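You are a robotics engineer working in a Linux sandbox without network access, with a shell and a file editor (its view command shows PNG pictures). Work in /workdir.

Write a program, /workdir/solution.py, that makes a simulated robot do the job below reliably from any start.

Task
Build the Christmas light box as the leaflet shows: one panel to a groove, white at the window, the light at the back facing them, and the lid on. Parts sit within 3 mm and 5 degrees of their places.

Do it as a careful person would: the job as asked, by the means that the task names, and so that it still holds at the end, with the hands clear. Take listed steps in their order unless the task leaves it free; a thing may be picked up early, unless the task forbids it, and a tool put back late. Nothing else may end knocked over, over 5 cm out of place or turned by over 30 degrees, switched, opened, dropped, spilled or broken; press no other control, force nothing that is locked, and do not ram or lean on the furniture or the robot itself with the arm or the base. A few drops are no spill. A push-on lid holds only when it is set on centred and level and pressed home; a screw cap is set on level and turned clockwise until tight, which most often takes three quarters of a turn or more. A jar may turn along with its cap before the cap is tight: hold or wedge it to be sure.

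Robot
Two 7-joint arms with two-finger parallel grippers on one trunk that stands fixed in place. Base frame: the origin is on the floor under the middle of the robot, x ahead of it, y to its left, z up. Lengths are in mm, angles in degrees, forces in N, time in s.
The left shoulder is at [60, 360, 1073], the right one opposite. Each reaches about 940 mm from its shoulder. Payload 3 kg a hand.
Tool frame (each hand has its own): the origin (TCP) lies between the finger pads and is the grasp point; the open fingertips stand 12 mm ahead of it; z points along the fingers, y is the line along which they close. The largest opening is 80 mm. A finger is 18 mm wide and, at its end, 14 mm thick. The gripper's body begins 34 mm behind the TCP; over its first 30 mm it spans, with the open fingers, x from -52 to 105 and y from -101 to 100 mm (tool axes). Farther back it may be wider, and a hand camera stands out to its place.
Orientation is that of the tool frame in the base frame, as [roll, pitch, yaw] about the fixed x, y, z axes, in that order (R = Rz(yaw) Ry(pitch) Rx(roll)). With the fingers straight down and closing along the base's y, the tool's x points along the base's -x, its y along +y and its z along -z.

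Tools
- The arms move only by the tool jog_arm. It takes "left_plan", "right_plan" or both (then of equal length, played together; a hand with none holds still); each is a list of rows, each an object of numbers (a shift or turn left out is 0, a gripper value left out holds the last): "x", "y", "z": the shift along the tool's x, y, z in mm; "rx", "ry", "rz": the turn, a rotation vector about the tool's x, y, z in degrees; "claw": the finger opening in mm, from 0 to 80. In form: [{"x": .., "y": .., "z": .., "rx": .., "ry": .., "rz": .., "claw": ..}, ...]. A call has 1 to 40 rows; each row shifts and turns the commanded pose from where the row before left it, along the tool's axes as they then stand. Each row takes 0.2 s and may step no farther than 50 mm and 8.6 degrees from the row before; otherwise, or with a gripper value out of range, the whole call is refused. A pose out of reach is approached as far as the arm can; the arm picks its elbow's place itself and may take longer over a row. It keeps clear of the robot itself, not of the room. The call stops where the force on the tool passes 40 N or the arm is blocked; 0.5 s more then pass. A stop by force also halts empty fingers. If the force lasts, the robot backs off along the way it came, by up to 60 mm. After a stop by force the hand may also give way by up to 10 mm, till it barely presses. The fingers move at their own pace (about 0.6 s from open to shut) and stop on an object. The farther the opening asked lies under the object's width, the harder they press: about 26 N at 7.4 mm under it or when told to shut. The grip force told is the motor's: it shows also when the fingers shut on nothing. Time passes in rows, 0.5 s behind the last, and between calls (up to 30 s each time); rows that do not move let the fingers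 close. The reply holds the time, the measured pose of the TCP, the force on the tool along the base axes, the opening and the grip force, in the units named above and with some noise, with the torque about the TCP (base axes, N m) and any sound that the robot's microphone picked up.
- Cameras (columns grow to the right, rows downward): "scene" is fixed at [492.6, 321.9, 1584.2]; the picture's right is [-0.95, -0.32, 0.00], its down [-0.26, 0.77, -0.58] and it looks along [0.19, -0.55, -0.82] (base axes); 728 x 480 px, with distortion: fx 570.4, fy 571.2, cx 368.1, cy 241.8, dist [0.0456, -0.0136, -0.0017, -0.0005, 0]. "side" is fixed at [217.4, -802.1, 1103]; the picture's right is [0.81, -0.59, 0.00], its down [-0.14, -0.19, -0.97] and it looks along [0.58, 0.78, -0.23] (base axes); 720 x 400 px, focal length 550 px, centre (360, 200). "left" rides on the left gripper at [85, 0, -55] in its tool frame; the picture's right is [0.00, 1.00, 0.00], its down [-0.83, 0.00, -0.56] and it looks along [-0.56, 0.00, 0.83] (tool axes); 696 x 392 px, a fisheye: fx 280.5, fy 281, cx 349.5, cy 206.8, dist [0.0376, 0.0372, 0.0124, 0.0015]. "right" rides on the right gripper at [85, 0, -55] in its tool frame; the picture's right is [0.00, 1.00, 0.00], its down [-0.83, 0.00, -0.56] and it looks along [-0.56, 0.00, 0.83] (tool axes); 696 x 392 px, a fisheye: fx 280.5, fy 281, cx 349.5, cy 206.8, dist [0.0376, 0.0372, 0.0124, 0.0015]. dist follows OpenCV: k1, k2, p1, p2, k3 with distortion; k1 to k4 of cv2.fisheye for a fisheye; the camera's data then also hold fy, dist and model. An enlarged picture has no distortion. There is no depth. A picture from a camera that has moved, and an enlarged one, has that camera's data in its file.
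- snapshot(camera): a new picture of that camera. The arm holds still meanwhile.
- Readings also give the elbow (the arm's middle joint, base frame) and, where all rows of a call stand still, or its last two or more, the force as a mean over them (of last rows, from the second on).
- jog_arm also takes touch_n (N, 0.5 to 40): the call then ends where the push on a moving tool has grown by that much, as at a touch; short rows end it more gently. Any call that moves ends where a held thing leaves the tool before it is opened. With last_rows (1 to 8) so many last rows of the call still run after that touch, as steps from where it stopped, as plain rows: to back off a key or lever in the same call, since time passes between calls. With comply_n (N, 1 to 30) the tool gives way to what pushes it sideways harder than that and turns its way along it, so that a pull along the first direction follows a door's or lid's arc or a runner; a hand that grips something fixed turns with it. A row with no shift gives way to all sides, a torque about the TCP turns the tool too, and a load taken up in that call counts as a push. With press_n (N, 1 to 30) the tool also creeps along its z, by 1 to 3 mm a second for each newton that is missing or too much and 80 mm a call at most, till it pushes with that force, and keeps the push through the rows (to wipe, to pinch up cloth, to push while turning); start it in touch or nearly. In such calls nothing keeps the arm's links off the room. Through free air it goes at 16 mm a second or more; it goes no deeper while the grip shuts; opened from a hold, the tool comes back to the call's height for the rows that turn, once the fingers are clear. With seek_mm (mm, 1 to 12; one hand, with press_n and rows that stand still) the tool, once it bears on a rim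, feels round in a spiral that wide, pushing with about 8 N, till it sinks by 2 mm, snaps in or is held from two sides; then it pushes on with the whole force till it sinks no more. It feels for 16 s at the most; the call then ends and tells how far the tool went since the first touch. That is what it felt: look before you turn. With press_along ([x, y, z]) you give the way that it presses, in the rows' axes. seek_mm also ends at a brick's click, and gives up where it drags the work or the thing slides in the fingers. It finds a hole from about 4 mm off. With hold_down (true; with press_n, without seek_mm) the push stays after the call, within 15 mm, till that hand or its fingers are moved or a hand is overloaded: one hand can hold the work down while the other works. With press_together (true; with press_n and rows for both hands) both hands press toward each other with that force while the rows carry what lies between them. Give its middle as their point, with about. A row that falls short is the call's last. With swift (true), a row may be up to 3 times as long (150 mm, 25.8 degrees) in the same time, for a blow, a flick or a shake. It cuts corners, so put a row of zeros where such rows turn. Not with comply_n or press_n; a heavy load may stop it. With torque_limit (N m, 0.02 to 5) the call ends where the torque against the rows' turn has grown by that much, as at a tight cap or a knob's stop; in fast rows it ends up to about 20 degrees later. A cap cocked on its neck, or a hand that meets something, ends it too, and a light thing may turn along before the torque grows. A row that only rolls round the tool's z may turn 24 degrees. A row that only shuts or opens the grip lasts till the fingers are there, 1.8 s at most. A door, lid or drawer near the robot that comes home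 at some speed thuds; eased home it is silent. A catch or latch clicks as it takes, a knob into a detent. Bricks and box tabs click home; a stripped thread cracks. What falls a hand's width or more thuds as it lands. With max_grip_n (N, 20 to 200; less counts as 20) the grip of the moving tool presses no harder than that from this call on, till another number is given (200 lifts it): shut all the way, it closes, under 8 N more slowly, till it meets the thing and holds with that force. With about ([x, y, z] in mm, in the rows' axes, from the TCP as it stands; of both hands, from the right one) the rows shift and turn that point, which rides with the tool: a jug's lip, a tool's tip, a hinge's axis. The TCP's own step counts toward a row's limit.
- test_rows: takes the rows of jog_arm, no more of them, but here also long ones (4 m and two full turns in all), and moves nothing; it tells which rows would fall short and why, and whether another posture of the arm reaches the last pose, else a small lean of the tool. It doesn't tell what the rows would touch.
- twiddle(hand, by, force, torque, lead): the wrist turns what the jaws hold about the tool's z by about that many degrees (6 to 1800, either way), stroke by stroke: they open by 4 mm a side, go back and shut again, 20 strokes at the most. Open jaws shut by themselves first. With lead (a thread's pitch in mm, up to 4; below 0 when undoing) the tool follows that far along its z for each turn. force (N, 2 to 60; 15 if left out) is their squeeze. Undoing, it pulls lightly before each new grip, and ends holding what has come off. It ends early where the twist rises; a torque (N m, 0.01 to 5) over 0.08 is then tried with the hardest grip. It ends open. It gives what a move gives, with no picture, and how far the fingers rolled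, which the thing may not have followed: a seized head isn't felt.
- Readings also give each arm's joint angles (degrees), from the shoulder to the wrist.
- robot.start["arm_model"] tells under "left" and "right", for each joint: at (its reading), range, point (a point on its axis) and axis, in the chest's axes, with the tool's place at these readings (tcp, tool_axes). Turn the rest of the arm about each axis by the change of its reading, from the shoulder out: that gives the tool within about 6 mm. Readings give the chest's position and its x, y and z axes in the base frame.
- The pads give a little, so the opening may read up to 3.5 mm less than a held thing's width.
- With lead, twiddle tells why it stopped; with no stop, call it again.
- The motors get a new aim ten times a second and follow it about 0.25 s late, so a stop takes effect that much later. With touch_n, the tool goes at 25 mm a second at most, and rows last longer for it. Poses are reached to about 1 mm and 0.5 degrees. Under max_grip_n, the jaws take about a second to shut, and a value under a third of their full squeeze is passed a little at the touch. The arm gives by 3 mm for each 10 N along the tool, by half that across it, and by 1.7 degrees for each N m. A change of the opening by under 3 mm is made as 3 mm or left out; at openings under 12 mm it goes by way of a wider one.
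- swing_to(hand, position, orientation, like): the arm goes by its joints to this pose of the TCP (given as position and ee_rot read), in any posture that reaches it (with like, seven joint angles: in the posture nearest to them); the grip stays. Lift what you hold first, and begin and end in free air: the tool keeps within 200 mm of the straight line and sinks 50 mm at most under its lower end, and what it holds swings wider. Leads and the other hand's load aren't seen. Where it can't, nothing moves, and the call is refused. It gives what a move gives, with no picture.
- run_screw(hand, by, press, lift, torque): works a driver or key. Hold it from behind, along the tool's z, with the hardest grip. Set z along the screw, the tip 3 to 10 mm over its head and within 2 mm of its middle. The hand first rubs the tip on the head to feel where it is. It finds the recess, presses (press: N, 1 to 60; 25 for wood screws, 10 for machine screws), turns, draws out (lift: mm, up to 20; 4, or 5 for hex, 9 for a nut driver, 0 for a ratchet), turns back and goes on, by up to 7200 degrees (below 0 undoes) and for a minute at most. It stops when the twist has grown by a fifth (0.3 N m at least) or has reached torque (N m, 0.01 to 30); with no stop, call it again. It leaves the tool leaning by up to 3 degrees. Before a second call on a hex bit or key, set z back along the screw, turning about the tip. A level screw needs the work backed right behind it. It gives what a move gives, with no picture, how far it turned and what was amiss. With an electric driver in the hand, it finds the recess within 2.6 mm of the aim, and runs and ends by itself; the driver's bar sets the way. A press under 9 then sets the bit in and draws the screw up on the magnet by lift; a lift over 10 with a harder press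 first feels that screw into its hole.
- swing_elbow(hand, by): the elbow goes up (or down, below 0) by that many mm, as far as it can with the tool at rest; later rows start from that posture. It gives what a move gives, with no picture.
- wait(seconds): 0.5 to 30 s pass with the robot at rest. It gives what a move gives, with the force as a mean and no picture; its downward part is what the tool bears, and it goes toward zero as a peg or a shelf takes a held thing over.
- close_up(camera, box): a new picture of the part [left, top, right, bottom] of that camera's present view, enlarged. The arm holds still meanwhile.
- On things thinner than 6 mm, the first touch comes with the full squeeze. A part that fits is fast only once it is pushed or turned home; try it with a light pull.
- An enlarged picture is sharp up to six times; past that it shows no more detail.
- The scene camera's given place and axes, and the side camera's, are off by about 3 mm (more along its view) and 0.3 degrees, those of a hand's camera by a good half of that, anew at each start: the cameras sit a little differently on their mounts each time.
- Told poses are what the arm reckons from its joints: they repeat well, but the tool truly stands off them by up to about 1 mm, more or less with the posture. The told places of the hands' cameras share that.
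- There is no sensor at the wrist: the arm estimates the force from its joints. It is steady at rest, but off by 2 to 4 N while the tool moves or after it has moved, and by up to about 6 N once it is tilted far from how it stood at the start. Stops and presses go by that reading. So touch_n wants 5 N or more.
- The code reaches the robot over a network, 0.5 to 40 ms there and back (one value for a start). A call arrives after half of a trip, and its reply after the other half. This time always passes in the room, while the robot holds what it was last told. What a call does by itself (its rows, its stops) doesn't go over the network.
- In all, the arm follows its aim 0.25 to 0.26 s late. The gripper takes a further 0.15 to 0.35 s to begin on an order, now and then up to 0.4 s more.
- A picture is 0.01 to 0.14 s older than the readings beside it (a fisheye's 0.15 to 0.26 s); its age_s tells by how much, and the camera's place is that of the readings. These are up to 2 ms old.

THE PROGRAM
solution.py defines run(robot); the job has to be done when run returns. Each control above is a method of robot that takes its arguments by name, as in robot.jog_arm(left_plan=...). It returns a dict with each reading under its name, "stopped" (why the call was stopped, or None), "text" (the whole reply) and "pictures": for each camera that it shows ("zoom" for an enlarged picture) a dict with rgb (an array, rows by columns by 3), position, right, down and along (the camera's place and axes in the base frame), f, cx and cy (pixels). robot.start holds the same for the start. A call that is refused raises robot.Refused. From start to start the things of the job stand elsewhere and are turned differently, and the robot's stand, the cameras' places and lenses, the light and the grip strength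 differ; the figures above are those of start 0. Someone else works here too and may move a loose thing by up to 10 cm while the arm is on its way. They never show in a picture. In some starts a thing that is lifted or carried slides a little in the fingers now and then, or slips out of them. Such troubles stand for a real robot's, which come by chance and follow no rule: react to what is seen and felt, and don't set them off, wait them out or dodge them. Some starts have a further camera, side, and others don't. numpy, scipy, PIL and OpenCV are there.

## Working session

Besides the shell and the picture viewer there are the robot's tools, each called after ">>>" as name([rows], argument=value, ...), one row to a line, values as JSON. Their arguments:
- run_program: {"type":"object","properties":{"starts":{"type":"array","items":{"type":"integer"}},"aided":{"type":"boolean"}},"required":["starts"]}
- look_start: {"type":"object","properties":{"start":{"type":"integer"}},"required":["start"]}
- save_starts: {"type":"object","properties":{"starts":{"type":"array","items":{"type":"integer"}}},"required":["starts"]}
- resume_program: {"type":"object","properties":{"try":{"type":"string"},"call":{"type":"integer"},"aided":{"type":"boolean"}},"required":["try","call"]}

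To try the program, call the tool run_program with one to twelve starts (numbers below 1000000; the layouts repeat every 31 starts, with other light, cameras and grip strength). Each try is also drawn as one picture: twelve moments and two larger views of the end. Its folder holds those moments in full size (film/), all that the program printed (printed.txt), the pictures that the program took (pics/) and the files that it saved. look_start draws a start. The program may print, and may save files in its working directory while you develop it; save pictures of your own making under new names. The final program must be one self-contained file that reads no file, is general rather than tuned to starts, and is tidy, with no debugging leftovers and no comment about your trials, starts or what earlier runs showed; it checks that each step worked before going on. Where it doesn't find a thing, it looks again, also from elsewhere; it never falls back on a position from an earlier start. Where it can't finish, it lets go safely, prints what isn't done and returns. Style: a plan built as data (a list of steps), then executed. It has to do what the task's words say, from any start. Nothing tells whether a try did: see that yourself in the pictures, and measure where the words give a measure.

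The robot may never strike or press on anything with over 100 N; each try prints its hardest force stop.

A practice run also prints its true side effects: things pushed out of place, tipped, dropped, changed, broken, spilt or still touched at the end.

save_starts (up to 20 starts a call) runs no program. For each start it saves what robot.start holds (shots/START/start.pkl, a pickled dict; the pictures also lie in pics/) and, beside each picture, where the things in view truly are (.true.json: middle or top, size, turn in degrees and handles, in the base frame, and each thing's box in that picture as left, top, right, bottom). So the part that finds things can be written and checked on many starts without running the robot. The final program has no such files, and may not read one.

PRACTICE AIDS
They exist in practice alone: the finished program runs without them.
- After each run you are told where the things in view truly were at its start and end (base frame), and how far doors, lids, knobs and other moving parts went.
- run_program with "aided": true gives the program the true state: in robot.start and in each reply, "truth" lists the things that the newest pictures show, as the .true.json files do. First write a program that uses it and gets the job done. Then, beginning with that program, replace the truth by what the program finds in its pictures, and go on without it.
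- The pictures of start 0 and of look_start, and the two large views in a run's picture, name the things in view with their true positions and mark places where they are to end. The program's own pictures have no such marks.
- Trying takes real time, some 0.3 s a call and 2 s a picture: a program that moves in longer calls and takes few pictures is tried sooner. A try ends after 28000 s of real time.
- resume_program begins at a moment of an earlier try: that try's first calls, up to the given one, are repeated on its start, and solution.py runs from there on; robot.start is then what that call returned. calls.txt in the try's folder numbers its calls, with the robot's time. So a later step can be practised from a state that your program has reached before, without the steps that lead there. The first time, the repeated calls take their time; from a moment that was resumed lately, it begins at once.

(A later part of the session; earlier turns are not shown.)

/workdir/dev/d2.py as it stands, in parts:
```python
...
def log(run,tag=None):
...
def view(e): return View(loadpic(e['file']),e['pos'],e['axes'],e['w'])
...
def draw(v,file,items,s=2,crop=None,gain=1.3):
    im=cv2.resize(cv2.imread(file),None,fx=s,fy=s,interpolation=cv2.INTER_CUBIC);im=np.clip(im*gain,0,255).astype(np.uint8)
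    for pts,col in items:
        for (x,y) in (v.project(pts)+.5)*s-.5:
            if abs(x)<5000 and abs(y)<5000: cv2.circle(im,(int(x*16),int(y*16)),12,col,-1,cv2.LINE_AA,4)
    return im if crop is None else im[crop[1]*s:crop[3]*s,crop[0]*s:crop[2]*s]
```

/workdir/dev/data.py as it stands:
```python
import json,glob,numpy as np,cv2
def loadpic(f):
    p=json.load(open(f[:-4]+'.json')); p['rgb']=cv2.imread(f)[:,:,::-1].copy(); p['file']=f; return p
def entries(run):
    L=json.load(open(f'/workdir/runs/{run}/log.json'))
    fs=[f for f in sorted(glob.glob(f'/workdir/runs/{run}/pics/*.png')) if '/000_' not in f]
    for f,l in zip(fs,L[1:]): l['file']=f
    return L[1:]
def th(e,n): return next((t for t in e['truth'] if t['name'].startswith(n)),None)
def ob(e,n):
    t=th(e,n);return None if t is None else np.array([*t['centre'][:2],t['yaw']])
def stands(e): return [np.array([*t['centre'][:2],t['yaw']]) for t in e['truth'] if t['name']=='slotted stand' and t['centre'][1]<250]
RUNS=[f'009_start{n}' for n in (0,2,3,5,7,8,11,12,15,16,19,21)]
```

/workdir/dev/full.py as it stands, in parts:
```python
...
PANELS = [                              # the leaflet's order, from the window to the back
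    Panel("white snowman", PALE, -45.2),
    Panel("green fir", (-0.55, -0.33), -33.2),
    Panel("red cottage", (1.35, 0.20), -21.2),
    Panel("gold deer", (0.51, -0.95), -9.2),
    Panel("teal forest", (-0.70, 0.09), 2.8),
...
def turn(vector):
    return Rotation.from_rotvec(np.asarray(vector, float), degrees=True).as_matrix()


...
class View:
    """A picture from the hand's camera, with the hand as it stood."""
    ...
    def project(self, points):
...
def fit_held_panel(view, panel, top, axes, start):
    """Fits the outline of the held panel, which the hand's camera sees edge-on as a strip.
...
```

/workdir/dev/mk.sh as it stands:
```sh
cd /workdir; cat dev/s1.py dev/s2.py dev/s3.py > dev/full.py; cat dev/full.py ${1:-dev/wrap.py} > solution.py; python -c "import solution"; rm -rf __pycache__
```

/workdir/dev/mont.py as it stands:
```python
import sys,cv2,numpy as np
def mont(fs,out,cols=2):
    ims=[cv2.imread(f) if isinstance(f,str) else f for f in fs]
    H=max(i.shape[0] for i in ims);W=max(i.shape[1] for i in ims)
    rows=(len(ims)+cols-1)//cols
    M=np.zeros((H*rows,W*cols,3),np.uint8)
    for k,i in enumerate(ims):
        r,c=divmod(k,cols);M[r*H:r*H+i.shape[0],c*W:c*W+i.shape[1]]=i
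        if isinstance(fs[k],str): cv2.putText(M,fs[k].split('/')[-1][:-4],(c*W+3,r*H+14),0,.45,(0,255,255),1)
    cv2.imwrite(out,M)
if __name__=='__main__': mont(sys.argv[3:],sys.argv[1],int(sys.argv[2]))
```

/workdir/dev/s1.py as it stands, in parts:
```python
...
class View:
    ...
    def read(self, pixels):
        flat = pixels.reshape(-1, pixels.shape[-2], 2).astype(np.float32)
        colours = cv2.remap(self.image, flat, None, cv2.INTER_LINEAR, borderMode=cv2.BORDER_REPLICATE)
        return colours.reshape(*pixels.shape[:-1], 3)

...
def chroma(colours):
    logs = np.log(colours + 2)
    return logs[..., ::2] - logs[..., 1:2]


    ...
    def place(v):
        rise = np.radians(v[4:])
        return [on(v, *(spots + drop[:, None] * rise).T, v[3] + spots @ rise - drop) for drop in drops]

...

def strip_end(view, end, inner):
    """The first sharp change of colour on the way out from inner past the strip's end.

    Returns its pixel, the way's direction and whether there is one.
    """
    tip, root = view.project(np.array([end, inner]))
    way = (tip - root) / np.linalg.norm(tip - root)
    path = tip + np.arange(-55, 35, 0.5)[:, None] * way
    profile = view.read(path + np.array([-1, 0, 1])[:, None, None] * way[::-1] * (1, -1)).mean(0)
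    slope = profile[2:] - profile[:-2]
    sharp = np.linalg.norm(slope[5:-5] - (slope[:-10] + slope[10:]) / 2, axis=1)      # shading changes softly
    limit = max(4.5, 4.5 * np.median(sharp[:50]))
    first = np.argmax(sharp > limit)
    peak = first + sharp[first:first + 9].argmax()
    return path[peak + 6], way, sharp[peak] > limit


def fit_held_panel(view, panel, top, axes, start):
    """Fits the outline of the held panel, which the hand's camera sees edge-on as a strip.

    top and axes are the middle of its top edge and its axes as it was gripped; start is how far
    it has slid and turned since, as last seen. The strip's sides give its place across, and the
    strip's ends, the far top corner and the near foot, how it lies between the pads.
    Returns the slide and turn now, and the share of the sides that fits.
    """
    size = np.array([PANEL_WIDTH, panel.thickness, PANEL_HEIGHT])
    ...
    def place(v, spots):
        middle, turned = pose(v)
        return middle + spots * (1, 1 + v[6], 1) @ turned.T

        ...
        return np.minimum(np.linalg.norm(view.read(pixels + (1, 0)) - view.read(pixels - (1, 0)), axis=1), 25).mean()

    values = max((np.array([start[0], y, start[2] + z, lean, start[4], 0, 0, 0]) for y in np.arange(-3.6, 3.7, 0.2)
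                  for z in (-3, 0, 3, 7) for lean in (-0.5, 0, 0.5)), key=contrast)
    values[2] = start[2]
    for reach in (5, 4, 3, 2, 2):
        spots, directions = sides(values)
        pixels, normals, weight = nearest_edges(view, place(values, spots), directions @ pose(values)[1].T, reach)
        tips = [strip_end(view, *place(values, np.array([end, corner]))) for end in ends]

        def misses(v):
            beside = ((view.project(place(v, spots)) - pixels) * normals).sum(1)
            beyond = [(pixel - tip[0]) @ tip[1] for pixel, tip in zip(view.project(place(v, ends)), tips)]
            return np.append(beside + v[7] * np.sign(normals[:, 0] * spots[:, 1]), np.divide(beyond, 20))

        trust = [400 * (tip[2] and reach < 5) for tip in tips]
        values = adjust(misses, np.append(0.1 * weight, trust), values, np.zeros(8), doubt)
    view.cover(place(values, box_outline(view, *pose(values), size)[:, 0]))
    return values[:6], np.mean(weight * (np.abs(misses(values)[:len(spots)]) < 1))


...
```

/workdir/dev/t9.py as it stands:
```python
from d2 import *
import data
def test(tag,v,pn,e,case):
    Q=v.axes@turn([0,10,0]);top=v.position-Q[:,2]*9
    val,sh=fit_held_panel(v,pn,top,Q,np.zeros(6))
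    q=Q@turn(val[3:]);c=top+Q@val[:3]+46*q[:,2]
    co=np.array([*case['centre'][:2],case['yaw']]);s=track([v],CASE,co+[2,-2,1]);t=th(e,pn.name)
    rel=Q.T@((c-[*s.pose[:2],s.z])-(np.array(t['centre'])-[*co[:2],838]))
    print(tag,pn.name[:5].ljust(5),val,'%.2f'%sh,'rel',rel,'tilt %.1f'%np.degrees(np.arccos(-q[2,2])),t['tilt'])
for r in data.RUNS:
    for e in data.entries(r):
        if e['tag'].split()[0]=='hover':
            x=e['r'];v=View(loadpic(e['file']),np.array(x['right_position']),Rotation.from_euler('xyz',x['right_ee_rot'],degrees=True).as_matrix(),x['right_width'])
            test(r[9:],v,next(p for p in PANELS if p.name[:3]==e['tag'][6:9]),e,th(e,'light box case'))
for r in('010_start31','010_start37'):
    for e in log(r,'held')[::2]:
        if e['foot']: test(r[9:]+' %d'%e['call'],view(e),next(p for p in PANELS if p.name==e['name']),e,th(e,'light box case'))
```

```bash
cd /workdir/dev; cat > t10.py <<'E'
from d2 import *
import data
ims=[]
def show(v,file,pn,tag):
    Q=v.axes@turn([0,10,0]);top=v.position-Q[:,2]*9
    val,sh=fit_held_panel(v,pn,top,Q,np.zeros(6))
    q=Q@turn(val[3:]);c=top+Q@val[:3]+46*q[:,2]
    ends=c+np.array([(-62,0,-46),(62,0,42),(62,0,-46)])@q.T
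    im=draw(v,file,[(ends,(0,255,0))],2,(298,0,398,696),gain=1.3)
    cv2.putText(im,tag,(3,20),0,.6,(0,255,255),2);ims.append(im);print(tag,v.image.shape,v.focal,v.project(ends))
for r,n in(('009_start0','gol'),('009_start2','gol'),('009_start11','lig'),('009_start21','pur'),('009_start21','red'),('009_start0','gre')):
    for e in data.entries(r):
        if e['tag'].startswith('hover '+n):
            x=e['r'];v=View(loadpic(e['file']),np.array(x['right_position']),Rotation.from_euler('xyz',x['right_ee_rot'],degrees=True).as_matrix(),x['right_width'])
            show(v,e['file'],next(p for p in PANELS if p.name[:3]==n),r[9:]+n)
for r,c in(('010_start31',94),('010_start37',70),('010_start37',135)):
    for e in log(r,'held'):
        if e['call']==c: show(view(e),e['file'],next(p for p in PANELS if p.name==e['name']),r[9:]+' %d'%c)
mont(ims,'/workdir/w/a.png',9)
E
python t10.py
```

```text
0gol (696, 696, 3) [452. 452.] [[344.2 636.7]
 [343.1  26.3]
 [334.7 411.4]]
2gol (696, 696, 3) [452. 452.] [[354.1 626.8]
 [353.6  32.9]
 [364.2 338.5]]
11lig (696, 696, 3) [452. 452.] [[342.7 639.8]
 [341.8  32.4]
 [337.7 334.6]]
21pur (696, 696, 3) [452. 452.] [[345.1 579.1]
 [343.7  66. ]
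 [341.  228.5]]
21red (696, 696, 3) [452. 452.] [[343.9 627.8]
 [343.9  71.2]
 [338.7 338.2]]
0gre (696, 696, 3) [452. 452.] [[343.4 639.4]
 [342.2  65.1]
 [336.4 324.2]]
31 94 (696, 696, 3) [360. 360.] [[344.6 589.3]
 [346.8 159.8]
 [334.3 362.2]]
37 70 (696, 696, 3) [360. 360.] [[347.4 637.8]
 [347.6 153.2]
 [342.8 424.9]]
37 135 (696, 696, 3) [360. 360.] [[346.5 623.7]
 [348.1 175.6]
 [338.9 366.6]]
```

View /workdir/w/a.png

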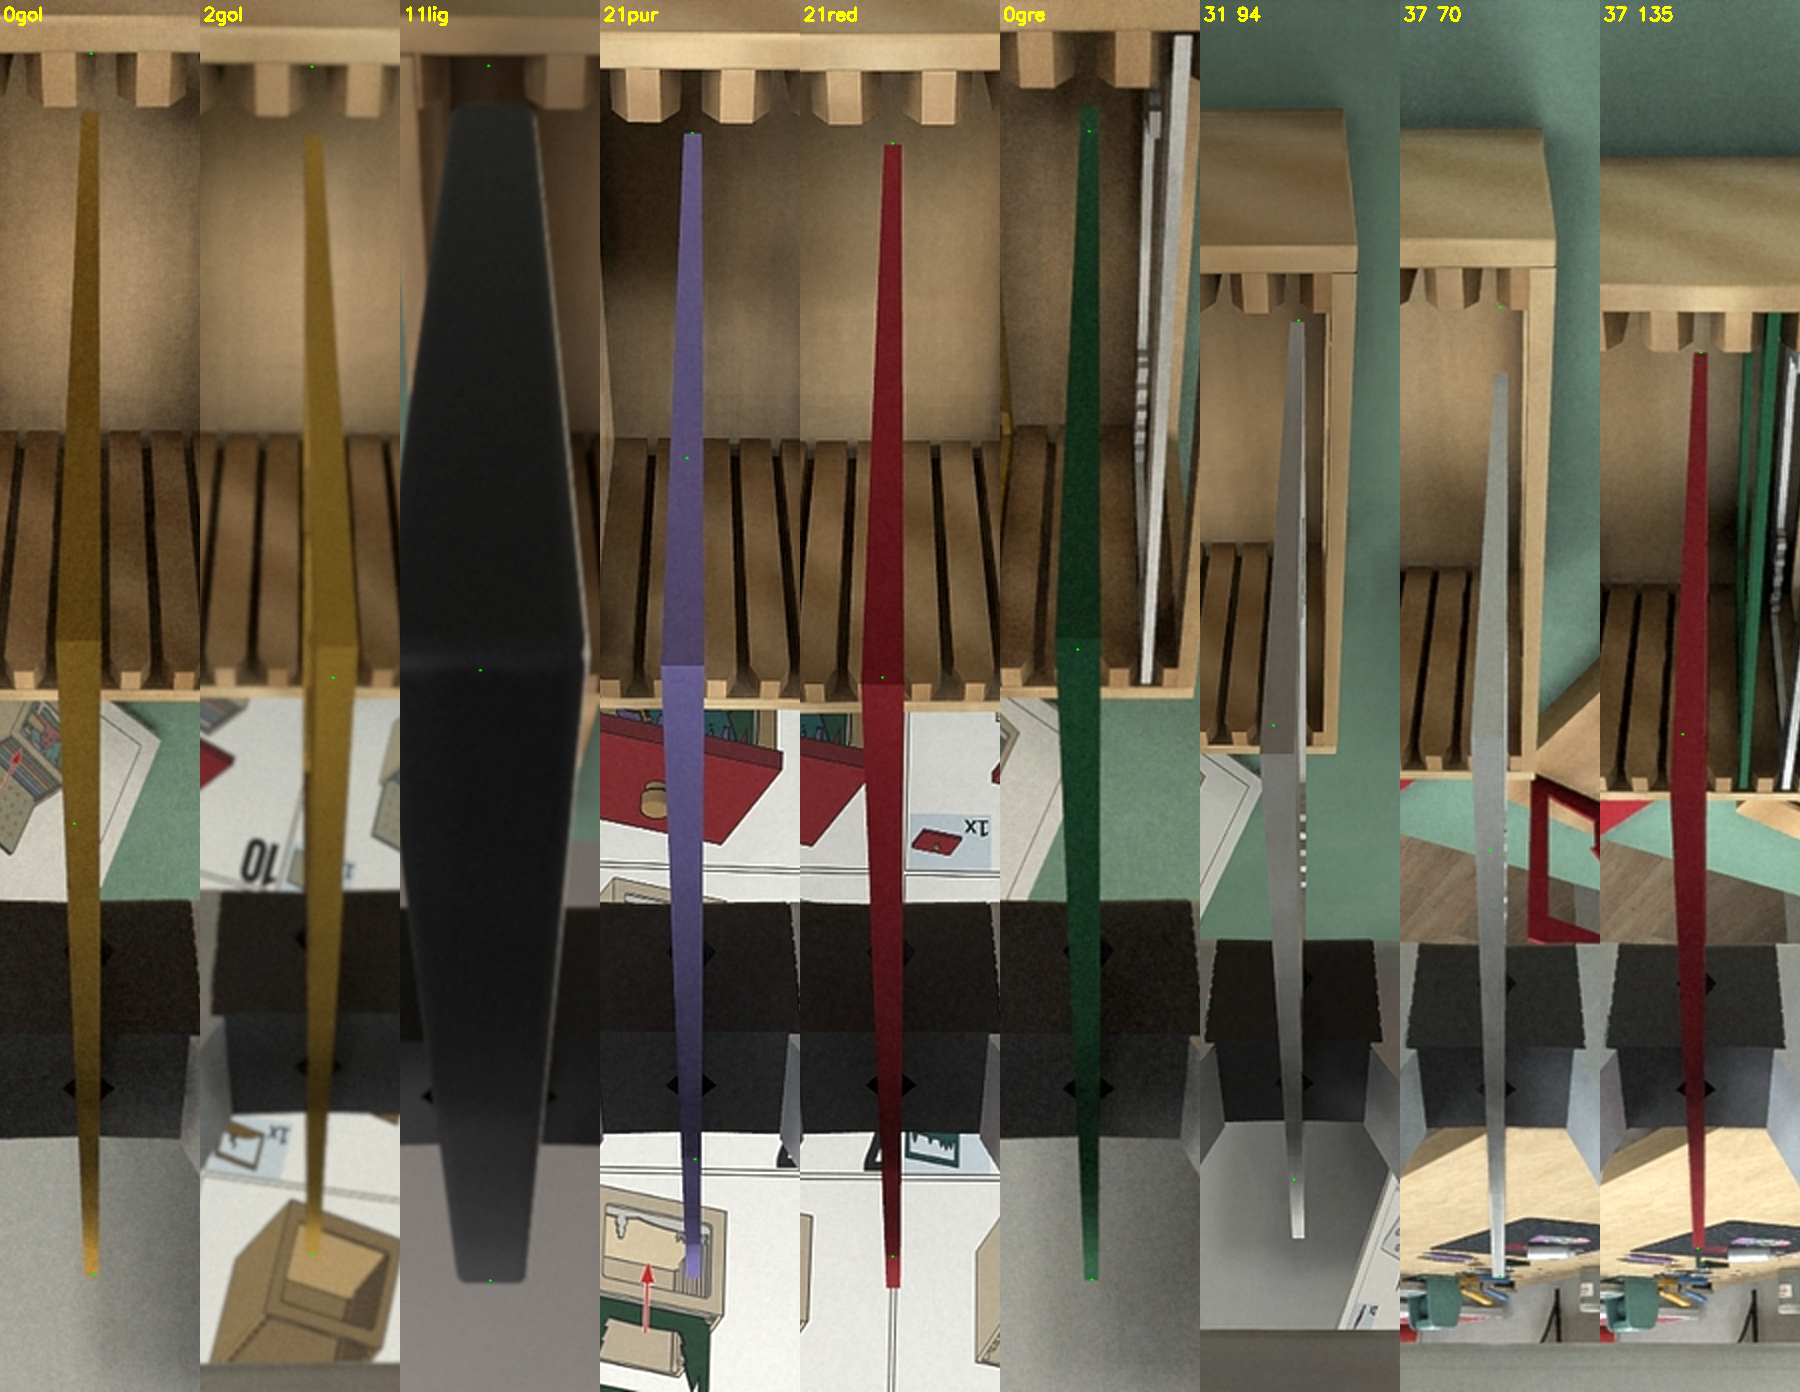

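```bash
cd /workdir/dev; python - <<'E'
s=open('s1.py').read()
a=s.index('def strip_end');b=s.index('def fit_held_panel')
s=s[:a]+'''def strip_end(view, end, inner, across):
    """Where the strip that runs from inner to about end stops standing out from what is beside it.

    Returns that pixel, the strip's direction and how plain the end is, from 0 to 1.
    """
    tip, root, left, right = view.project(np.array([end, inner, end - across / 2, end + across / 2]))
    way = (tip - root) / np.linalg.norm(tip - root)
    offsets = np.arange(-60, 60, 0.5)
    path = tip + offsets[:, None] * way
    half = np.linalg.norm(right - left) / 2 * (1 - offsets / 250)
    lanes = np.array([-half - 2.5, -0.3 * half, 0.3 * half, half + 2.5])
    colours = view.read(path + lanes[..., None] * way[::-1] * (1, -1))
    tones = np.concatenate([np.log(colours.mean(-1, keepdims=True) + 10), 1.5 * chroma(colours + 8)], -1)
    middle = tones[1:3].mean(0)
    ridge = np.linalg.norm(middle - tones[::3], axis=-1).min(0)
    sums = np.cumsum(ridge / (ridge + 0.1))
    at = np.arange(20, len(path) - 20)
    fading = (sums[at - 4] - sums[at - 20] - sums[at + 19] + sums[at + 3]) / 16
    step = np.linalg.norm(middle[at + 2] - middle[at - 2], axis=1)
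    peaks = (step >= np.roll(step, 1)) & (step >= np.roll(step, -1))
    merit = peaks * (fading + 0.1) * step / (step + 0.1) * np.exp(-(offsets[at] / 70) ** 2)
    return path[at[merit.argmax()]], way, merit.max()


'''+s[b:]
s=s.replace("tips = [strip_end(view, *place(values, np.array([end, corner]))) for end in ends]","tips = [strip_end(view, *place(values, np.array([end, corner])), axes[:, 1] * panel.thickness) for end in ends]")
s=s.replace("trust = [400 * (tip[2] and reach < 5) for tip in tips]","trust = [400 * (tip[2] > 0.1 and reach < 5) for tip in tips]; view.dbg = [round(float(t[2]), 2) for t in tips]")
open('s1.py','w').write(s)
s=open('t9.py').read().replace("t['tilt'])","t['tilt'],v.dbg)").replace("[::2]","")
open('t9.py','w').write(s)
E
sh mk.sh; cd /workdir/dev; python t9.py
```

```text
0 white [ 2.6 -1.3 -2.8  0.1  0.4 -0.2] 0.95 rel [-0.  -0.4 -1.2] tilt 3.7 4 [0.49, 0.38]
0 gold  [ 2.3 -1.1 -1.5  0.1  0.4 -0.1] 1.00 rel [ 0.1 -0.3 -0.3] tilt 3.7 4 [0.6, 0.58]
0 green [ 2.8 -1.1 -2.1  0.1  0.5 -0.1] 0.98 rel [-0.9  0.6 -0.2] tilt 3.7 4 [0.66, 0.5]
2 gold  [-0.5  2.3  2.   0.1  0.2 -0.1] 0.92 rel [0.  0.1 0.1] tilt 3.7 4 [0.56, 0.54]
2 green [ 1.8  1.9 -2.2  0.  -1.4 -0.1] 0.77 rel [ 0.7  0.5 -4.9] tilt 5.2 4 [0.17, 0.71]
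2 teal  [ 3.3  2.2 -2.   0.   2.2 -0.3] 0.83 rel [ 5.3 -0.7 -3. ] tilt 1.7 4 [0.5, 0.74]
3 green [ 1.5 -0.9 -1.1 -0.   0.2 -0.2] 0.94 rel [-0.7  0.1  0.3] tilt 3.7 4 [0.72, 0.67]
3 teal  [ 1.3 -0.8 -0.9 -0.   0.6 -0.1] 0.95 rel [-0.9  0.4 -0. ] tilt 3.6 4 [0.73, 0.63]
3 light [ 1.3 -1.1 -1.3  0.   0.1 -0. ] 0.99 rel [  -7.9  -45.2 -108.2] tilt 3.8 0 [0.51, 0.4]
7 green [ 0.7 -0.7 -0.9 -0.2  0.1  0.1] 0.94 rel [-0.6  0.3  0.4] tilt 3.9 4 [0.7, 0.68]
7 teal  [-0.2 -1.  -1.7 -0.2 -0.   0.2] 0.98 rel [-0.1 -0.4 -0.1] tilt 3.9 4 [0.69, 0.6]
7 light [ 0.3 -0.8 -0.8 -0.3 -0.1  0.2] 0.97 rel [  -8.5  -44.6 -108.9] tilt 4.0 0 [0.53, 0.43]
8 green [ 0.3  1.6 -2.6 -0.1  0.1  0.1] 0.84 rel [-0.9  0.7  0.7] tilt 3.8 4 [0.6, 0.74]
8 teal  [-1.   1.8 -3.2 -0.1 -0.3  0.2] 0.83 rel [-0.5  1.2  1. ] tilt 4.0 4 [0.71, 0.65]
8 red c [ 5.2  1.4 -5.4 -0.2  1.9 -0.1] 0.81 rel [ 3.4 -0.2 -2.8] tilt 2.0 4 [0.59, 0.67]
11 light [ 6.2 -1.5 -4.4  0.3  1.8  0.3] 0.70 rel [  -1.6  -42.1 -112.1] tilt 2.3 0 [0.65, 0.37]
12 green [ 2.9 -0.7 -4.   0.  -0.4 -0. ] 0.94 rel [-0.4  0.  -2.5] tilt 4.6 4 [0.42, 0.72]
12 teal  [ 1.9 -1.  -2.7  0.   0.5 -0. ] 0.97 rel [-0.2  0.1 -0.3] tilt 3.6 4 [0.46, 0.76]
12 light [ 6.  -0.9 -4.3  0.2  2.3  0.1] 0.64 rel [  -1.5  -43.5 -112.3] tilt 1.8 0 [0.38, 0.51]
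15 green [ 1.9  0.8 -0.9 -0.3  0.2 -0. ] 0.95 rel [-1.5  0.  -1.6] tilt 3.7 4 [0.32, 0.67]
15 red c [ 1.4  0.5 -0.2 -0.4  0.2 -0.1] 0.99 rel [-1.2 -0.5 -0.7] tilt 3.5 4 [0.37, 0.46]
15 white [ 5.   0.4 -8.5 -0.3 -1.5 -0.1] 0.78 rel [ 3.1  0.1 -9.1] tilt 5.5 4 [0.43, 0.4]
16 teal  [ 0.  -1.1  1.5 -0.2 -0.4  0. ] 0.98 rel [ 0.  -0.1  0.4] tilt 4.5 4 [0.72, 0.63]
16 red c [ 0.5 -0.8  1.3 -0.2 -0.1  0.1] 0.98 rel [-0.1  0.1  1. ] tilt 3.9 4 [0.71, 0.68]
16 white [ 3.9 -0.9 -2.7 -0.1  2.5  0.2] 0.96 rel [ 5.9 -0.5 -4.3] tilt 1.4 4 [0.69, 0.4]
21 light [ 2.8  0.1 -4.4 -0.1  2.5 -0.2] 0.65 rel [  -1.9  -43.2 -111.6] tilt 1.8 0 [0.39, 0.49]
21 red c [-0.1 -0.3 -2.1 -0.  -0.3 -0.1] 1.00 rel [0.4 0.9 0. ] tilt 4.1 4 [0.32, 0.78]
21 purpl [ 3.1  0.1 -6.  -0.1  3.6 -0.1] 0.82 rel [ 5.4  0.3 -5.6] tilt 0.3 4 [0.46, 0.67]
31 33 white [ 1.3 -1.5 -0.9 -0.2  0.1  0. ] 0.86 rel [ 0.3  0.3 -0.3] tilt 4.6 5 [0.63, 0.37]
31 35 white [ 1.3 -1.4 -1.  -0.2  0.1  0. ] 0.85 rel [-0.4 -0.4 -0.5] tilt 5.7 6 [0.58, 0.48]
31 52 white [ 4.  -1.1 -3.2 -0.1  2.3  0.2] 0.85 rel [ 3.7  0.7 -2.8] tilt 3.9 6 [0.54, 0.52]
31 54 white [ 3.9 -1.2 -3.4 -0.1  2.5  0.1] 0.85 rel [ 3.3  0.8 -3.1] tilt 4.9 7 [0.52, 0.4]
31 71 white [ 4.3 -1.3 -3.7 -0.   2.8  0.2] 0.76 rel [ 4.7  0.1 -2.2] tilt 4.7 7 [0.51, 0.52]
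31 73 white [ 1.2 -1.2 -0.8 -0.1  1.  -0. ] 0.87 rel [ 0.3 -0.7 -1. ] tilt 5.6 6 [0.6, 0.5]
31 75 white [ 1.6 -1.4 -1.  -0.2  1.   0.1] 0.86 rel [-0.4  0.6  0. ] tilt 6.8 7 [0.52, 0.43]
31 77 white [ 1.5 -1.6 -1.  -0.1  1.1 -0. ] 0.86 rel [ 0.3 -0.4 -0.2] tilt 5.7 6 [0.58, 0.5]
31 94 white [ 4.8 -1.3 -4.2 -0.   3.2  0.1] 0.71 rel [ 5.1  0.5 -3.3] tilt 3.8 7 [0.72, 0.43]
31 96 white [ 1.9 -1.3 -1.  -0.1  0.7 -0. ] 0.84 rel [-0.8 -0.2 -0.1] tilt 6.3 7 [0.66, 0.47]
37 51 white [  3.4  -1.4 -16.7  -0.2   6.3  -0.1] 0.64 rel [  8.3   0.1 -15.6] tilt 1.8 5 [0.39, 0.27]
37 53 white [ 3.2 -1.4 -5.3 -0.1  1.5  0.2] 0.95 rel [ 4.3 -0.1 -2.8] tilt 2.3 4 [0.38, 0.48]
37 70 white [  4.3  -0.8 -18.1   0.2   5.9   0.1] 0.29 rel [ 11.7   0.3 -15.7] tilt 1.9 8 [0.32, 0.68]
37 72 white [  0.6  -1.2 -12.6   0.4  -1.9   0.3] 0.43 rel [  1.9  -0.5 -10.4] tilt 2.5 4 [0.45, 0.29]
37 86 green [ 3.  -1.7 -8.1 -0.  -1.4  0.1] 0.88 rel [ 2.1 -0.2 -6.9] tilt 5.7 4 [0.44, 0.77]
37 88 green [ 2.8 -1.7 -4.9 -0.1  2.   0.2] 0.86 rel [ 4.7 -0.2 -3.6] tilt 1.2 3 [0.32, 0.57]
37 102 red c [-0.8 -1.6 -1.  -0.2 -0.3  0.2] 1.00 rel [ 0.1 -0.6 -0.2] tilt 4.5 4 [0.47, 0.75]
37 104 red c [-0.3 -1.9 -0.9 -0.2 -0.6  0.2] 0.92 rel [ 0.3  0.1 -0.2] tilt 4.8 4 [0.29, 0.54]
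37 106 red c [-0.8 -2.1 -0.6 -0.3 -0.2  0.1] 1.00 rel [-0.4 -0.6  0.7] tilt 2.6 2 [0.52, 0.57]
37 108 red c [-0.6 -1.9 -1.4 -0.2 -0.2  0.2] 0.99 rel [-0.5  0.  -0.8] tilt 4.4 4 [0.29, 0.67]
37 110 red c [-0.5 -2.2 -1.  -0.3 -0.3  0.1] 0.99 rel [1.1 0.4 0.1] tilt 1.9 2 [0.82, 0.43]
37 133 red c [-1.5 -2.1 -1.1 -0.3 -0.6  0.2] 0.98 rel [ 0.4 -0.3  0.3] tilt 4.7 4 [0.41, 0.57]
37 135 red c [ 1.6 -1.6 -3.8 -0.2  1.6  0.2] 0.95 rel [ 5.3 -0.3 -2.5] tilt 2.4 4 [0.27, 0.57]
37 137 red c [-1.  -2.2 -1.3 -0.3 -0.8  0.2] 0.99 rel [ 0.7 -0.6 -0.3] tilt 3.5 3 [0.62, 0.63]
37 139 red c [-0.1 -2.1  0.5 -0.4 -1.9  0.1] 0.89 rel [0.9 0.4 2.1] tilt 5.8 4 [0.32, 0.69]
37 141 red c [ 1.2 -1.8 -2.6 -0.3  0.9  0.2] 0.89 rel [ 4.4  0.2 -1.6] tilt 1.1 2 [0.56, 0.49]
37 155 gold  [ 2.8 -1.9 -7.3 -0.  -1.6  0.1] 0.96 rel [ 1.2  0.3 -6.3] tilt 6.1 5 [0.38, 0.6]
37 157 gold  [ 3.1 -1.5 -8.4  0.  -2.1  0.1] 0.87 rel [ 2.1 -0.5 -7.1] tilt 6.1 4 [0.47, 0.54]
37 171 teal  [ 1.7 -1.2 -6.9 -0.1 -1.8  0.2] 0.97 rel [ 1.8  0.6 -5. ] tilt 6.2 5 [0.44, 0.72]
37 173 teal  [ 2.5 -1.7 -8.6  0.  -2.   0.1] 0.87 rel [ 1.6 -0.2 -6.9] tilt 6.1 4 [0.46, 0.5]
37 175 teal  [ 1.8 -1.7 -4.4 -0.2  1.5  0.2] 0.92 rel [ 4.5  0.7 -2.8] tilt 1.9 4 [0.48, 0.41]
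37 189 purpl [ 2.  -1.5 -6.  -0.1 -1.4  0.2] 0.95 rel [ 2.5 -0.5 -4.7] tilt 6.4 5 [0.41, 0.56]
37 191 purpl [-0.2 -2.1 -1.2 -0.2 -0.6  0.2] 0.99 rel [-0.2 -0.5 -0.4] tilt 4.3 4 [0.44, 0.55]
37 193 purpl [ 1.8 -1.7 -3.6 -0.1  1.2  0.2] 0.95 rel [ 3.8  0.2 -2.1] tilt 2.6 4 [0.45, 0.56]
37 207 blue  [  2.8  -0.3 -15.4   0.4   5.8  -0.5] 0.31 rel [  8.4   1.2 -14.7] tilt 1.4 5 [0.38, 0.64]
37 209 blue  [ 1.3 -1.3 -9.5 -0.2 -0.5 -0.2] 0.66 rel [ 2.2  0.8 -7.9] tilt 4.7 4 [0.41, 0.41]
37 223 light [  8.1  -1.6 -10.1  -0.3  -0.3  -0. ] 0.75 rel [   1.1  -44.2 -124.6] tilt 4.6 0 [0.41, 0.44]
37 225 light [ 6.4 -1.4 -9.  -0.3 -0.7  0.1] 0.83 rel [   0.4  -43.9 -114.8] tilt 5.1 0 [0.36, 0.59]
```

```bash
cd /workdir/dev; cat > t11.py <<'E'
from d2 import *
import data,pickle
S=[]
for r in data.RUNS:
    for e in data.entries(r):
        if e['tag'].split()[0]=='hover':
            x=e['r'];v=View(loadpic(e['file']),np.array(x['right_position']),Rotation.from_euler('xyz',x['right_ee_rot'],degrees=True).as_matrix(),x['right_width'])
            S.append((r[9:],e['file'],v,next(p for p in PANELS if p.name[:3]==e['tag'][6:9])))
for r in('010_start31','010_start37'):
    for e in log(r,'held')[::2]:
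        if e['foot']: S.append((r[9:]+' %d'%e['call'],e['file'],view(e),next(p for p in PANELS if p.name==e['name'])))
ims=[[],[]]
for tag,f,v,pn in S:
    Q=v.axes@turn([0,10,0]);top=v.position-Q[:,2]*9
    P=v.project(top+np.array([(-62,0,0),(62,0,88)])@Q.T)
    im=cv2.imread(f)
    for k,(x,y) in enumerate(P.astype(int)):
        c=cv2.copyMakeBorder(im,60,60,0,0,cv2.BORDER_CONSTANT)[y+60-45:y+60+45,x-18:x+18]
        c=cv2.resize(np.clip(c*1.4,0,255).astype(np.uint8),None,fx=2,fy=2,interpolation=cv2.INTER_NEAREST);c[:,0]=0
        cv2.putText(c,tag,(3,12),0,.4,(0,255,255),1);ims[k].append(c)
mont(ims[0]+[ims[0][0]*0]*(48-len(ims[0]))+ims[1],'/workdir/w/a.png',24)
E
python t11.py
```

```text
(no output)
```

View /workdir/w/a.png

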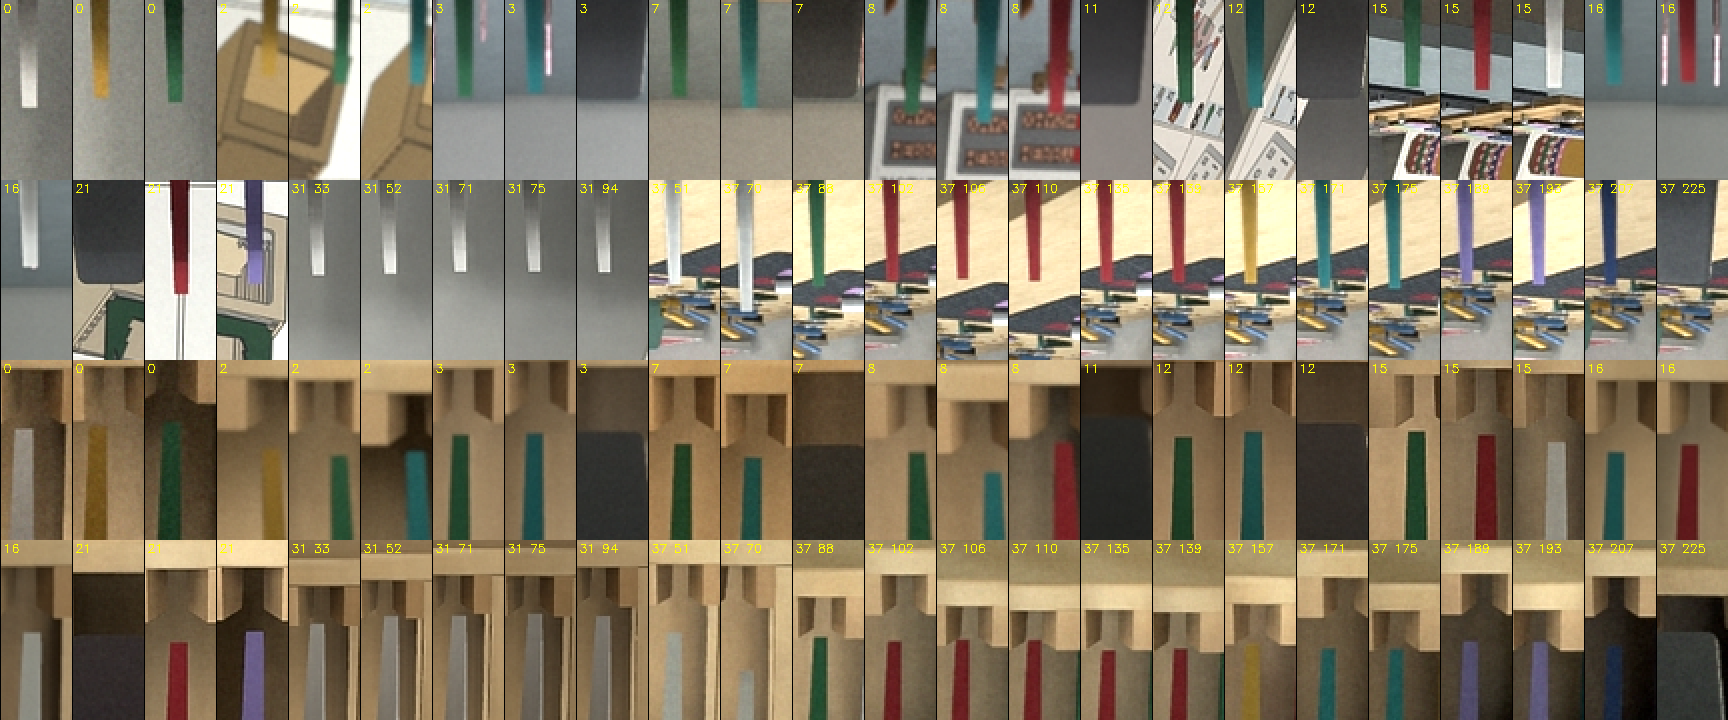

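```bash
cd /workdir/dev; python - <<'E'
s=open('s1.py').read()
a=s.index('def strip_end');b=s.index('def fit_held_panel')
s=s[:a]+'''def strip_end(view, end, inner, across):
    """The first sharp change of colour on the way out from inner past the strip's end.

    Where the strip only gets brighter and goes on, a shadow ends, not the strip.
    Returns the pixel, the way's direction and whether there is such a change.
    """
    tip, root, left, right = view.project(np.array([end, inner, end - across / 2, end + across / 2]))
    way = (tip - root) / np.linalg.norm(tip - root)
    path = tip + np.arange(-60, 40, 0.5)[:, None] * way
    half = np.linalg.norm(right - left) / 2
    lanes = np.array([-half - 3, *np.linspace(-0.5, 0.5, 5) * half, half + 3])
    colours = view.read(path + lanes[:, None, None] * way[::-1] * (1, -1)) + 6
    middle = colours[1:-1].mean(0)
    brightness = np.linalg.norm(middle, axis=1)
    hue, shade = middle / brightness[:, None], np.log(brightness)
    ridge = np.linalg.norm(middle - colours[::6], axis=-1).min(0) / brightness
    at = np.arange(12, len(path) - 12)
    rise = shade[at + 3] - shade[at - 3]
    sharp = rise - (shade[at + 9] - shade[at - 9] - rise) / 2
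    shadow = (rise > 0) & (ridge[at + 7] + ridge[at + 11] > 0.2)
    change = np.hypot(np.linalg.norm(hue[at + 3] - hue[at - 3], axis=1), 0.5 * np.maximum(sharp * np.sign(rise), 0) * ~shadow)
    limit = max(0.05, 4 * np.median(change[:60]))
    first = np.argmax(change > limit)
    peak = first + change[first:first + 7].argmax()
    return path[at[peak]], way, change[peak] / limit


'''+s[b:]
s=s.replace("tip[2] > 0.1","tip[2] > 1")
open('s1.py','w').write(s)
E
sh mk.sh; cd /workdir/dev; python t9.py
```

```text
0 white [-2.3 -2.1 11.2 -0.6  1.8 -0.2] 0.75 rel [-3.9 -0.7 12.8] tilt 2.3 4 [1.42, 5.38]
0 gold  [ 2.4 -1.1 -1.7  0.1  0.4 -0. ] 1.00 rel [ 0.2 -0.4 -0.5] tilt 3.7 4 [4.18, 2.66]
0 green [ 0.7 -1.1  4.8 -0.1  1.  -0.2] 0.70 rel [-2.6  0.6  6.8] tilt 3.2 4 [0.95, 4.34]
2 gold  [-0.5  2.3  2.   0.1  0.2 -0.1] 0.91 rel [0.  0.1 0. ] tilt 3.7 4 [1.65, 1.99]
2 green [-0.4  2.1  1.7  0.2 -0.4 -0.1] 0.82 rel [-0.7  0.7 -1. ] tilt 4.2 4 [3.12, 4.82]
2 teal  [ 0.   2.5  1.   0.1 -0.1 -0.2] 0.87 rel [ 0.1 -0.5  0. ] tilt 4.0 4 [5.32, 8.97]
3 green [ 1.5 -0.9 -1.1 -0.   0.3 -0.2] 0.94 rel [-0.7  0.1  0.4] tilt 3.6 4 [2.74, 6.83]
3 teal  [ 1.4 -0.8 -1.1 -0.   0.6 -0.1] 0.95 rel [-0.8  0.4 -0.2] tilt 3.6 4 [3.98, 6.65]
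3 light [ 1.4 -1.1 -1.3  0.   0.1 -0. ] 0.99 rel [  -7.9  -45.2 -108.2] tilt 3.8 0 [2.22, 3.23]
7 green [ 0.5 -0.8 -0.7 -0.2  0.1  0.1] 0.94 rel [-0.8  0.3  0.6] tilt 3.9 4 [2.79, 6.81]
7 teal  [-0.1 -1.  -1.8 -0.2 -0.1  0.2] 0.98 rel [-0.1 -0.4 -0.2] tilt 4.0 4 [4.87, 6.92]
7 light [ 0.3 -0.8 -0.8 -0.3 -0.2  0.2] 0.97 rel [  -8.6  -44.6 -109. ] tilt 4.1 0 [2.13, 3.54]
8 green [-0.1  1.6 -2.3 -0.1 -0.1  0.1] 0.84 rel [-1.5  0.7  0.9] tilt 4.0 4 [4.15, 3.72]
8 teal  [-1.1  1.8 -3.1 -0.1 -0.3  0.2] 0.82 rel [-0.7  1.2  1.2] tilt 4.0 4 [6.18, 5.53]
8 red c [ 1.6  1.7 -2.7 -0.1 -0.   0.1] 0.86 rel [-1.8 -0.  -0.1] tilt 3.9 4 [3.67, 4.83]
11 light [ 3.2 -1.5 -2.3  0.   0.3  0.2] 0.95 rel [  -5.8  -41.9 -110. ] tilt 3.8 0 [3.91, 2.49]
12 green [ 1.4 -0.7 -1.6  0.   0.2 -0. ] 0.94 rel [-1.4  0.  -0. ] tilt 4.0 4 [3.48, 4.66]
12 teal  [ 1.8 -1.  -2.6  0.   0.5 -0. ] 0.97 rel [-0.4  0.1 -0.2] tilt 3.7 4 [4.73, 5.54]
12 light [ 2.4 -0.9 -1.4  0.1  0.1  0.1] 0.98 rel [  -6.8  -43.4 -109.4] tilt 3.9 0 [2.58, 3.0]
15 green [ 1.3  0.8  0.1 -0.3  0.4 -0. ] 0.96 rel [-1.9  0.  -0.6] tilt 3.5 4 [6.8, 9.72]
15 red c [-2.6  0.5  9.5 -0.4  1.4 -0. ] 0.87 rel [-4.2 -0.5  9. ] tilt 2.4 4 [1.01, 4.37]
15 white [ 0.4  0.4  0.8 -0.3  0.4 -0.1] 1.00 rel [-0.   0.2  0.1] tilt 3.6 4 [2.61, 3.79]
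16 teal  [-0.1 -1.1  1.6 -0.2 -0.5  0. ] 0.98 rel [-0.2 -0.1  0.5] tilt 4.6 4 [3.57, 5.85]
16 red c [ 0.4 -0.8  1.4 -0.2 -0.2  0.1] 0.98 rel [-0.3  0.1  1.1] tilt 4.0 4 [6.72, 4.89]
16 white [ 0.  -1.1  0.8 -0.2 -0.2  0.1] 0.97 rel [-0.1 -0.7 -0.7] tilt 4.0 4 [6.47, 5.28]
21 light [-1.  -0.1 -1.3 -0.1  0.3 -0.1] 0.97 rel [  -7.5  -43.3 -108.4] tilt 4.0 0 [6.56, 3.18]
21 red c [-0.2 -0.3 -2.1 -0.  -0.4 -0.1] 1.00 rel [ 0.3  0.9 -0. ] tilt 4.1 4 [6.42, 5.89]
21 purpl [ 0.5  0.  -1.7 -0.   0.  -0.1] 0.99 rel [-0.1  0.1 -1.2] tilt 3.9 4 [3.44, 9.81]
31 33 white [ 1.2 -1.5 -0.9 -0.2  0.1 -0. ] 0.85 rel [ 0.3  0.3 -0.3] tilt 4.6 5 [5.28, 5.29]
31 35 white [ 1.2 -1.4 -1.  -0.2  0.1  0. ] 0.85 rel [-0.5 -0.4 -0.4] tilt 5.8 6 [5.02, 4.56]
31 52 white [ 1.5 -1.3 -0.9 -0.1  0.5  0. ] 0.86 rel [-0.3  0.5 -0.4] tilt 5.7 6 [5.57, 3.91]
31 54 white [ 1.2 -1.4 -1.  -0.1  0.5  0. ] 0.85 rel [-1.   0.6 -0.7] tilt 6.8 7 [5.69, 2.99]
31 71 white [ 1.4 -1.6 -0.9 -0.1  0.7  0. ] 0.85 rel [ 0.2 -0.1  0.7] tilt 6.8 7 [4.89, 4.56]
31 73 white [ 1.2 -1.2 -0.8 -0.1  0.9 -0. ] 0.87 rel [ 0.2 -0.7 -1. ] tilt 5.6 6 [5.4, 3.96]
31 75 white [ 1.6 -1.4 -1.1 -0.2  0.9  0. ] 0.84 rel [-0.5  0.6  0. ] tilt 6.9 7 [5.57, 4.54]
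31 77 white [ 1.5 -1.6 -1.  -0.1  1.1 -0. ] 0.86 rel [ 0.3 -0.4 -0.2] tilt 5.7 6 [5.49, 3.72]
31 94 white [ 1.6 -1.6 -0.8 -0.1  0.6 -0. ] 0.84 rel [-0.2  0.2  0.1] tilt 6.4 7 [6.69, 4.63]
31 96 white [ 1.7 -1.3 -0.9 -0.1  0.7 -0. ] 0.84 rel [-0.9 -0.2  0.1] tilt 6.3 7 [6.72, 4.06]
37 51 white [ 0.4 -1.9 -1.9 -0.2 -0.1  0.1] 0.95 rel [ 0.2 -0.5 -0.5] tilt 4.6 5 [4.71, 2.27]
37 53 white [ 0.1 -1.6 -2.2 -0.3 -0.2  0.1] 0.95 rel [-0.2 -0.2  0.4] tilt 4.0 4 [13.77, 2.42]
37 70 white [-0.2 -2.  -2.6 -0.3 -3.4  0.1] 0.95 rel [-0.2 -0.5 -0.1] tilt 7.4 8 [8.56, 2.0]
37 72 white [-0.3 -1.9 -2.1 -0.3 -3.5  0.2] 0.95 rel [-0.3 -0.6  0. ] tilt 4.1 4 [1.68, 2.26]
37 86 green [-1.1 -2.3  1.  -0.4 -2.4  0. ] 0.92 rel [-2.7 -0.4  2.2] tilt 6.7 4 [2.91, 1.37]
37 88 green [ 0.2 -2.  -1.  -0.3 -1.2  0.1] 0.91 rel [-0.5 -0.3  0.4] tilt 4.4 3 [2.97, 3.56]
37 102 red c [-0.9 -1.6 -0.8 -0.2 -0.4  0.2] 1.00 rel [-0.1 -0.6 -0.1] tilt 4.6 4 [6.76, 3.86]
37 104 red c [ 0.1 -2.   0.4 -0.4 -1.3  0.1] 0.87 rel [0.1 0.1 1. ] tilt 5.6 4 [5.47, 4.14]
37 106 red c [-1.1 -2.2 -0.3 -0.3 -0.4  0.1] 1.00 rel [-0.8 -0.6  1. ] tilt 2.7 2 [7.57, 3.13]
37 108 red c [-0.9 -2.  -0.7 -0.2 -0.3  0.2] 0.99 rel [-0.9  0.  -0.1] tilt 4.5 4 [4.34, 4.41]
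37 110 red c [-0.5 -2.2 -1.  -0.3 -0.3  0.1] 0.99 rel [1.1 0.4 0.1] tilt 1.9 2 [7.87, 7.48]
37 133 red c [-1.8 -2.1 -0.3 -0.3 -0.8  0.2] 0.98 rel [-0.  -0.3  1.1] tilt 4.9 4 [7.07, 4.79]
37 135 red c [-0.7 -2.   0.7 -0.5 -1.8  0. ] 0.92 rel [ 0.2 -0.5  2. ] tilt 5.8 4 [5.71, 4.83]
37 137 red c [-1.4 -2.2 -0.5 -0.3 -0.8  0.2] 0.99 rel [ 0.2 -0.6  0.6] tilt 3.4 3 [10.8, 5.92]
37 139 red c [-0.1 -2.1  0.6 -0.4 -2.   0.1] 0.89 rel [0.8 0.4 2.1] tilt 5.9 4 [6.0, 6.61]
37 141 red c [-0.4 -2.2  1.1 -0.4 -2.   0.3] 0.76 rel [ 0.4 -0.1  2. ] tilt 4.0 2 [0.53, 3.71]
37 155 gold  [-0.4 -2.3 -1.  -0.3 -0.3  0.1] 0.96 rel [-1.   0.1  0. ] tilt 4.8 5 [3.47, 2.54]
37 157 gold  [-0.5 -1.9 -0.9 -0.3 -0.7  0.2] 1.00 rel [-0.3 -0.7  0.4] tilt 4.7 4 [10.26, 2.44]
37 171 teal  [-1.2 -1.5 -1.2 -0.3 -0.7  0.2] 0.99 rel [-0.2  0.5  0.7] tilt 5.1 5 [4.57, 6.43]
37 173 teal  [-0.6 -2.1 -1.3 -0.3 -1.1  0.1] 0.99 rel [-0.7 -0.4  0.3] tilt 5.1 4 [5.73, 5.99]
37 175 teal  [-0.3 -2.2  0.7 -0.4 -1.7  0.2] 0.76 rel [-0.2  0.4  2.3] tilt 5.1 4 [0.29, 3.42]
37 189 purpl [-0.5 -1.8 -1.  -0.3 -0.3  0.2] 0.98 rel [ 0.8 -0.6  0.3] tilt 5.3 5 [2.37, 5.44]
37 191 purpl [-0.3 -2.1 -1.1 -0.2 -0.6  0.2] 0.99 rel [-0.2 -0.5 -0.3] tilt 4.3 4 [6.05, 5.14]
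37 193 purpl [-0.3 -1.9 -1.4 -0.2 -0.6  0.2] 0.95 rel [0.2 0.1 0. ] tilt 4.4 4 [5.63, 5.01]
37 207 blue  [-2.  -2.   1.9 -0.4 -0.1  0.3] 0.94 rel [-1.1  0.1  2.9] tilt 4.7 5 [1.19, 5.83]
37 209 blue  [-0.7 -2.  -1.3 -0.3 -0.7  0.2] 0.97 rel [0.  0.3 0.4] tilt 4.9 4 [7.77, 4.62]
37 223 light [-0.1 -2.1 -1.3 -0.2  0.1  0.2] 0.86 rel [  -6.8  -44.7 -115.7] tilt 4.2 0 [1.86, 4.29]
37 225 light [-0.7 -1.8 -1.2 -0.2  0.3  0.2] 0.88 rel [  -5.9  -44.4 -107. ] tilt 4.1 0 [2.57, 4.06]
```

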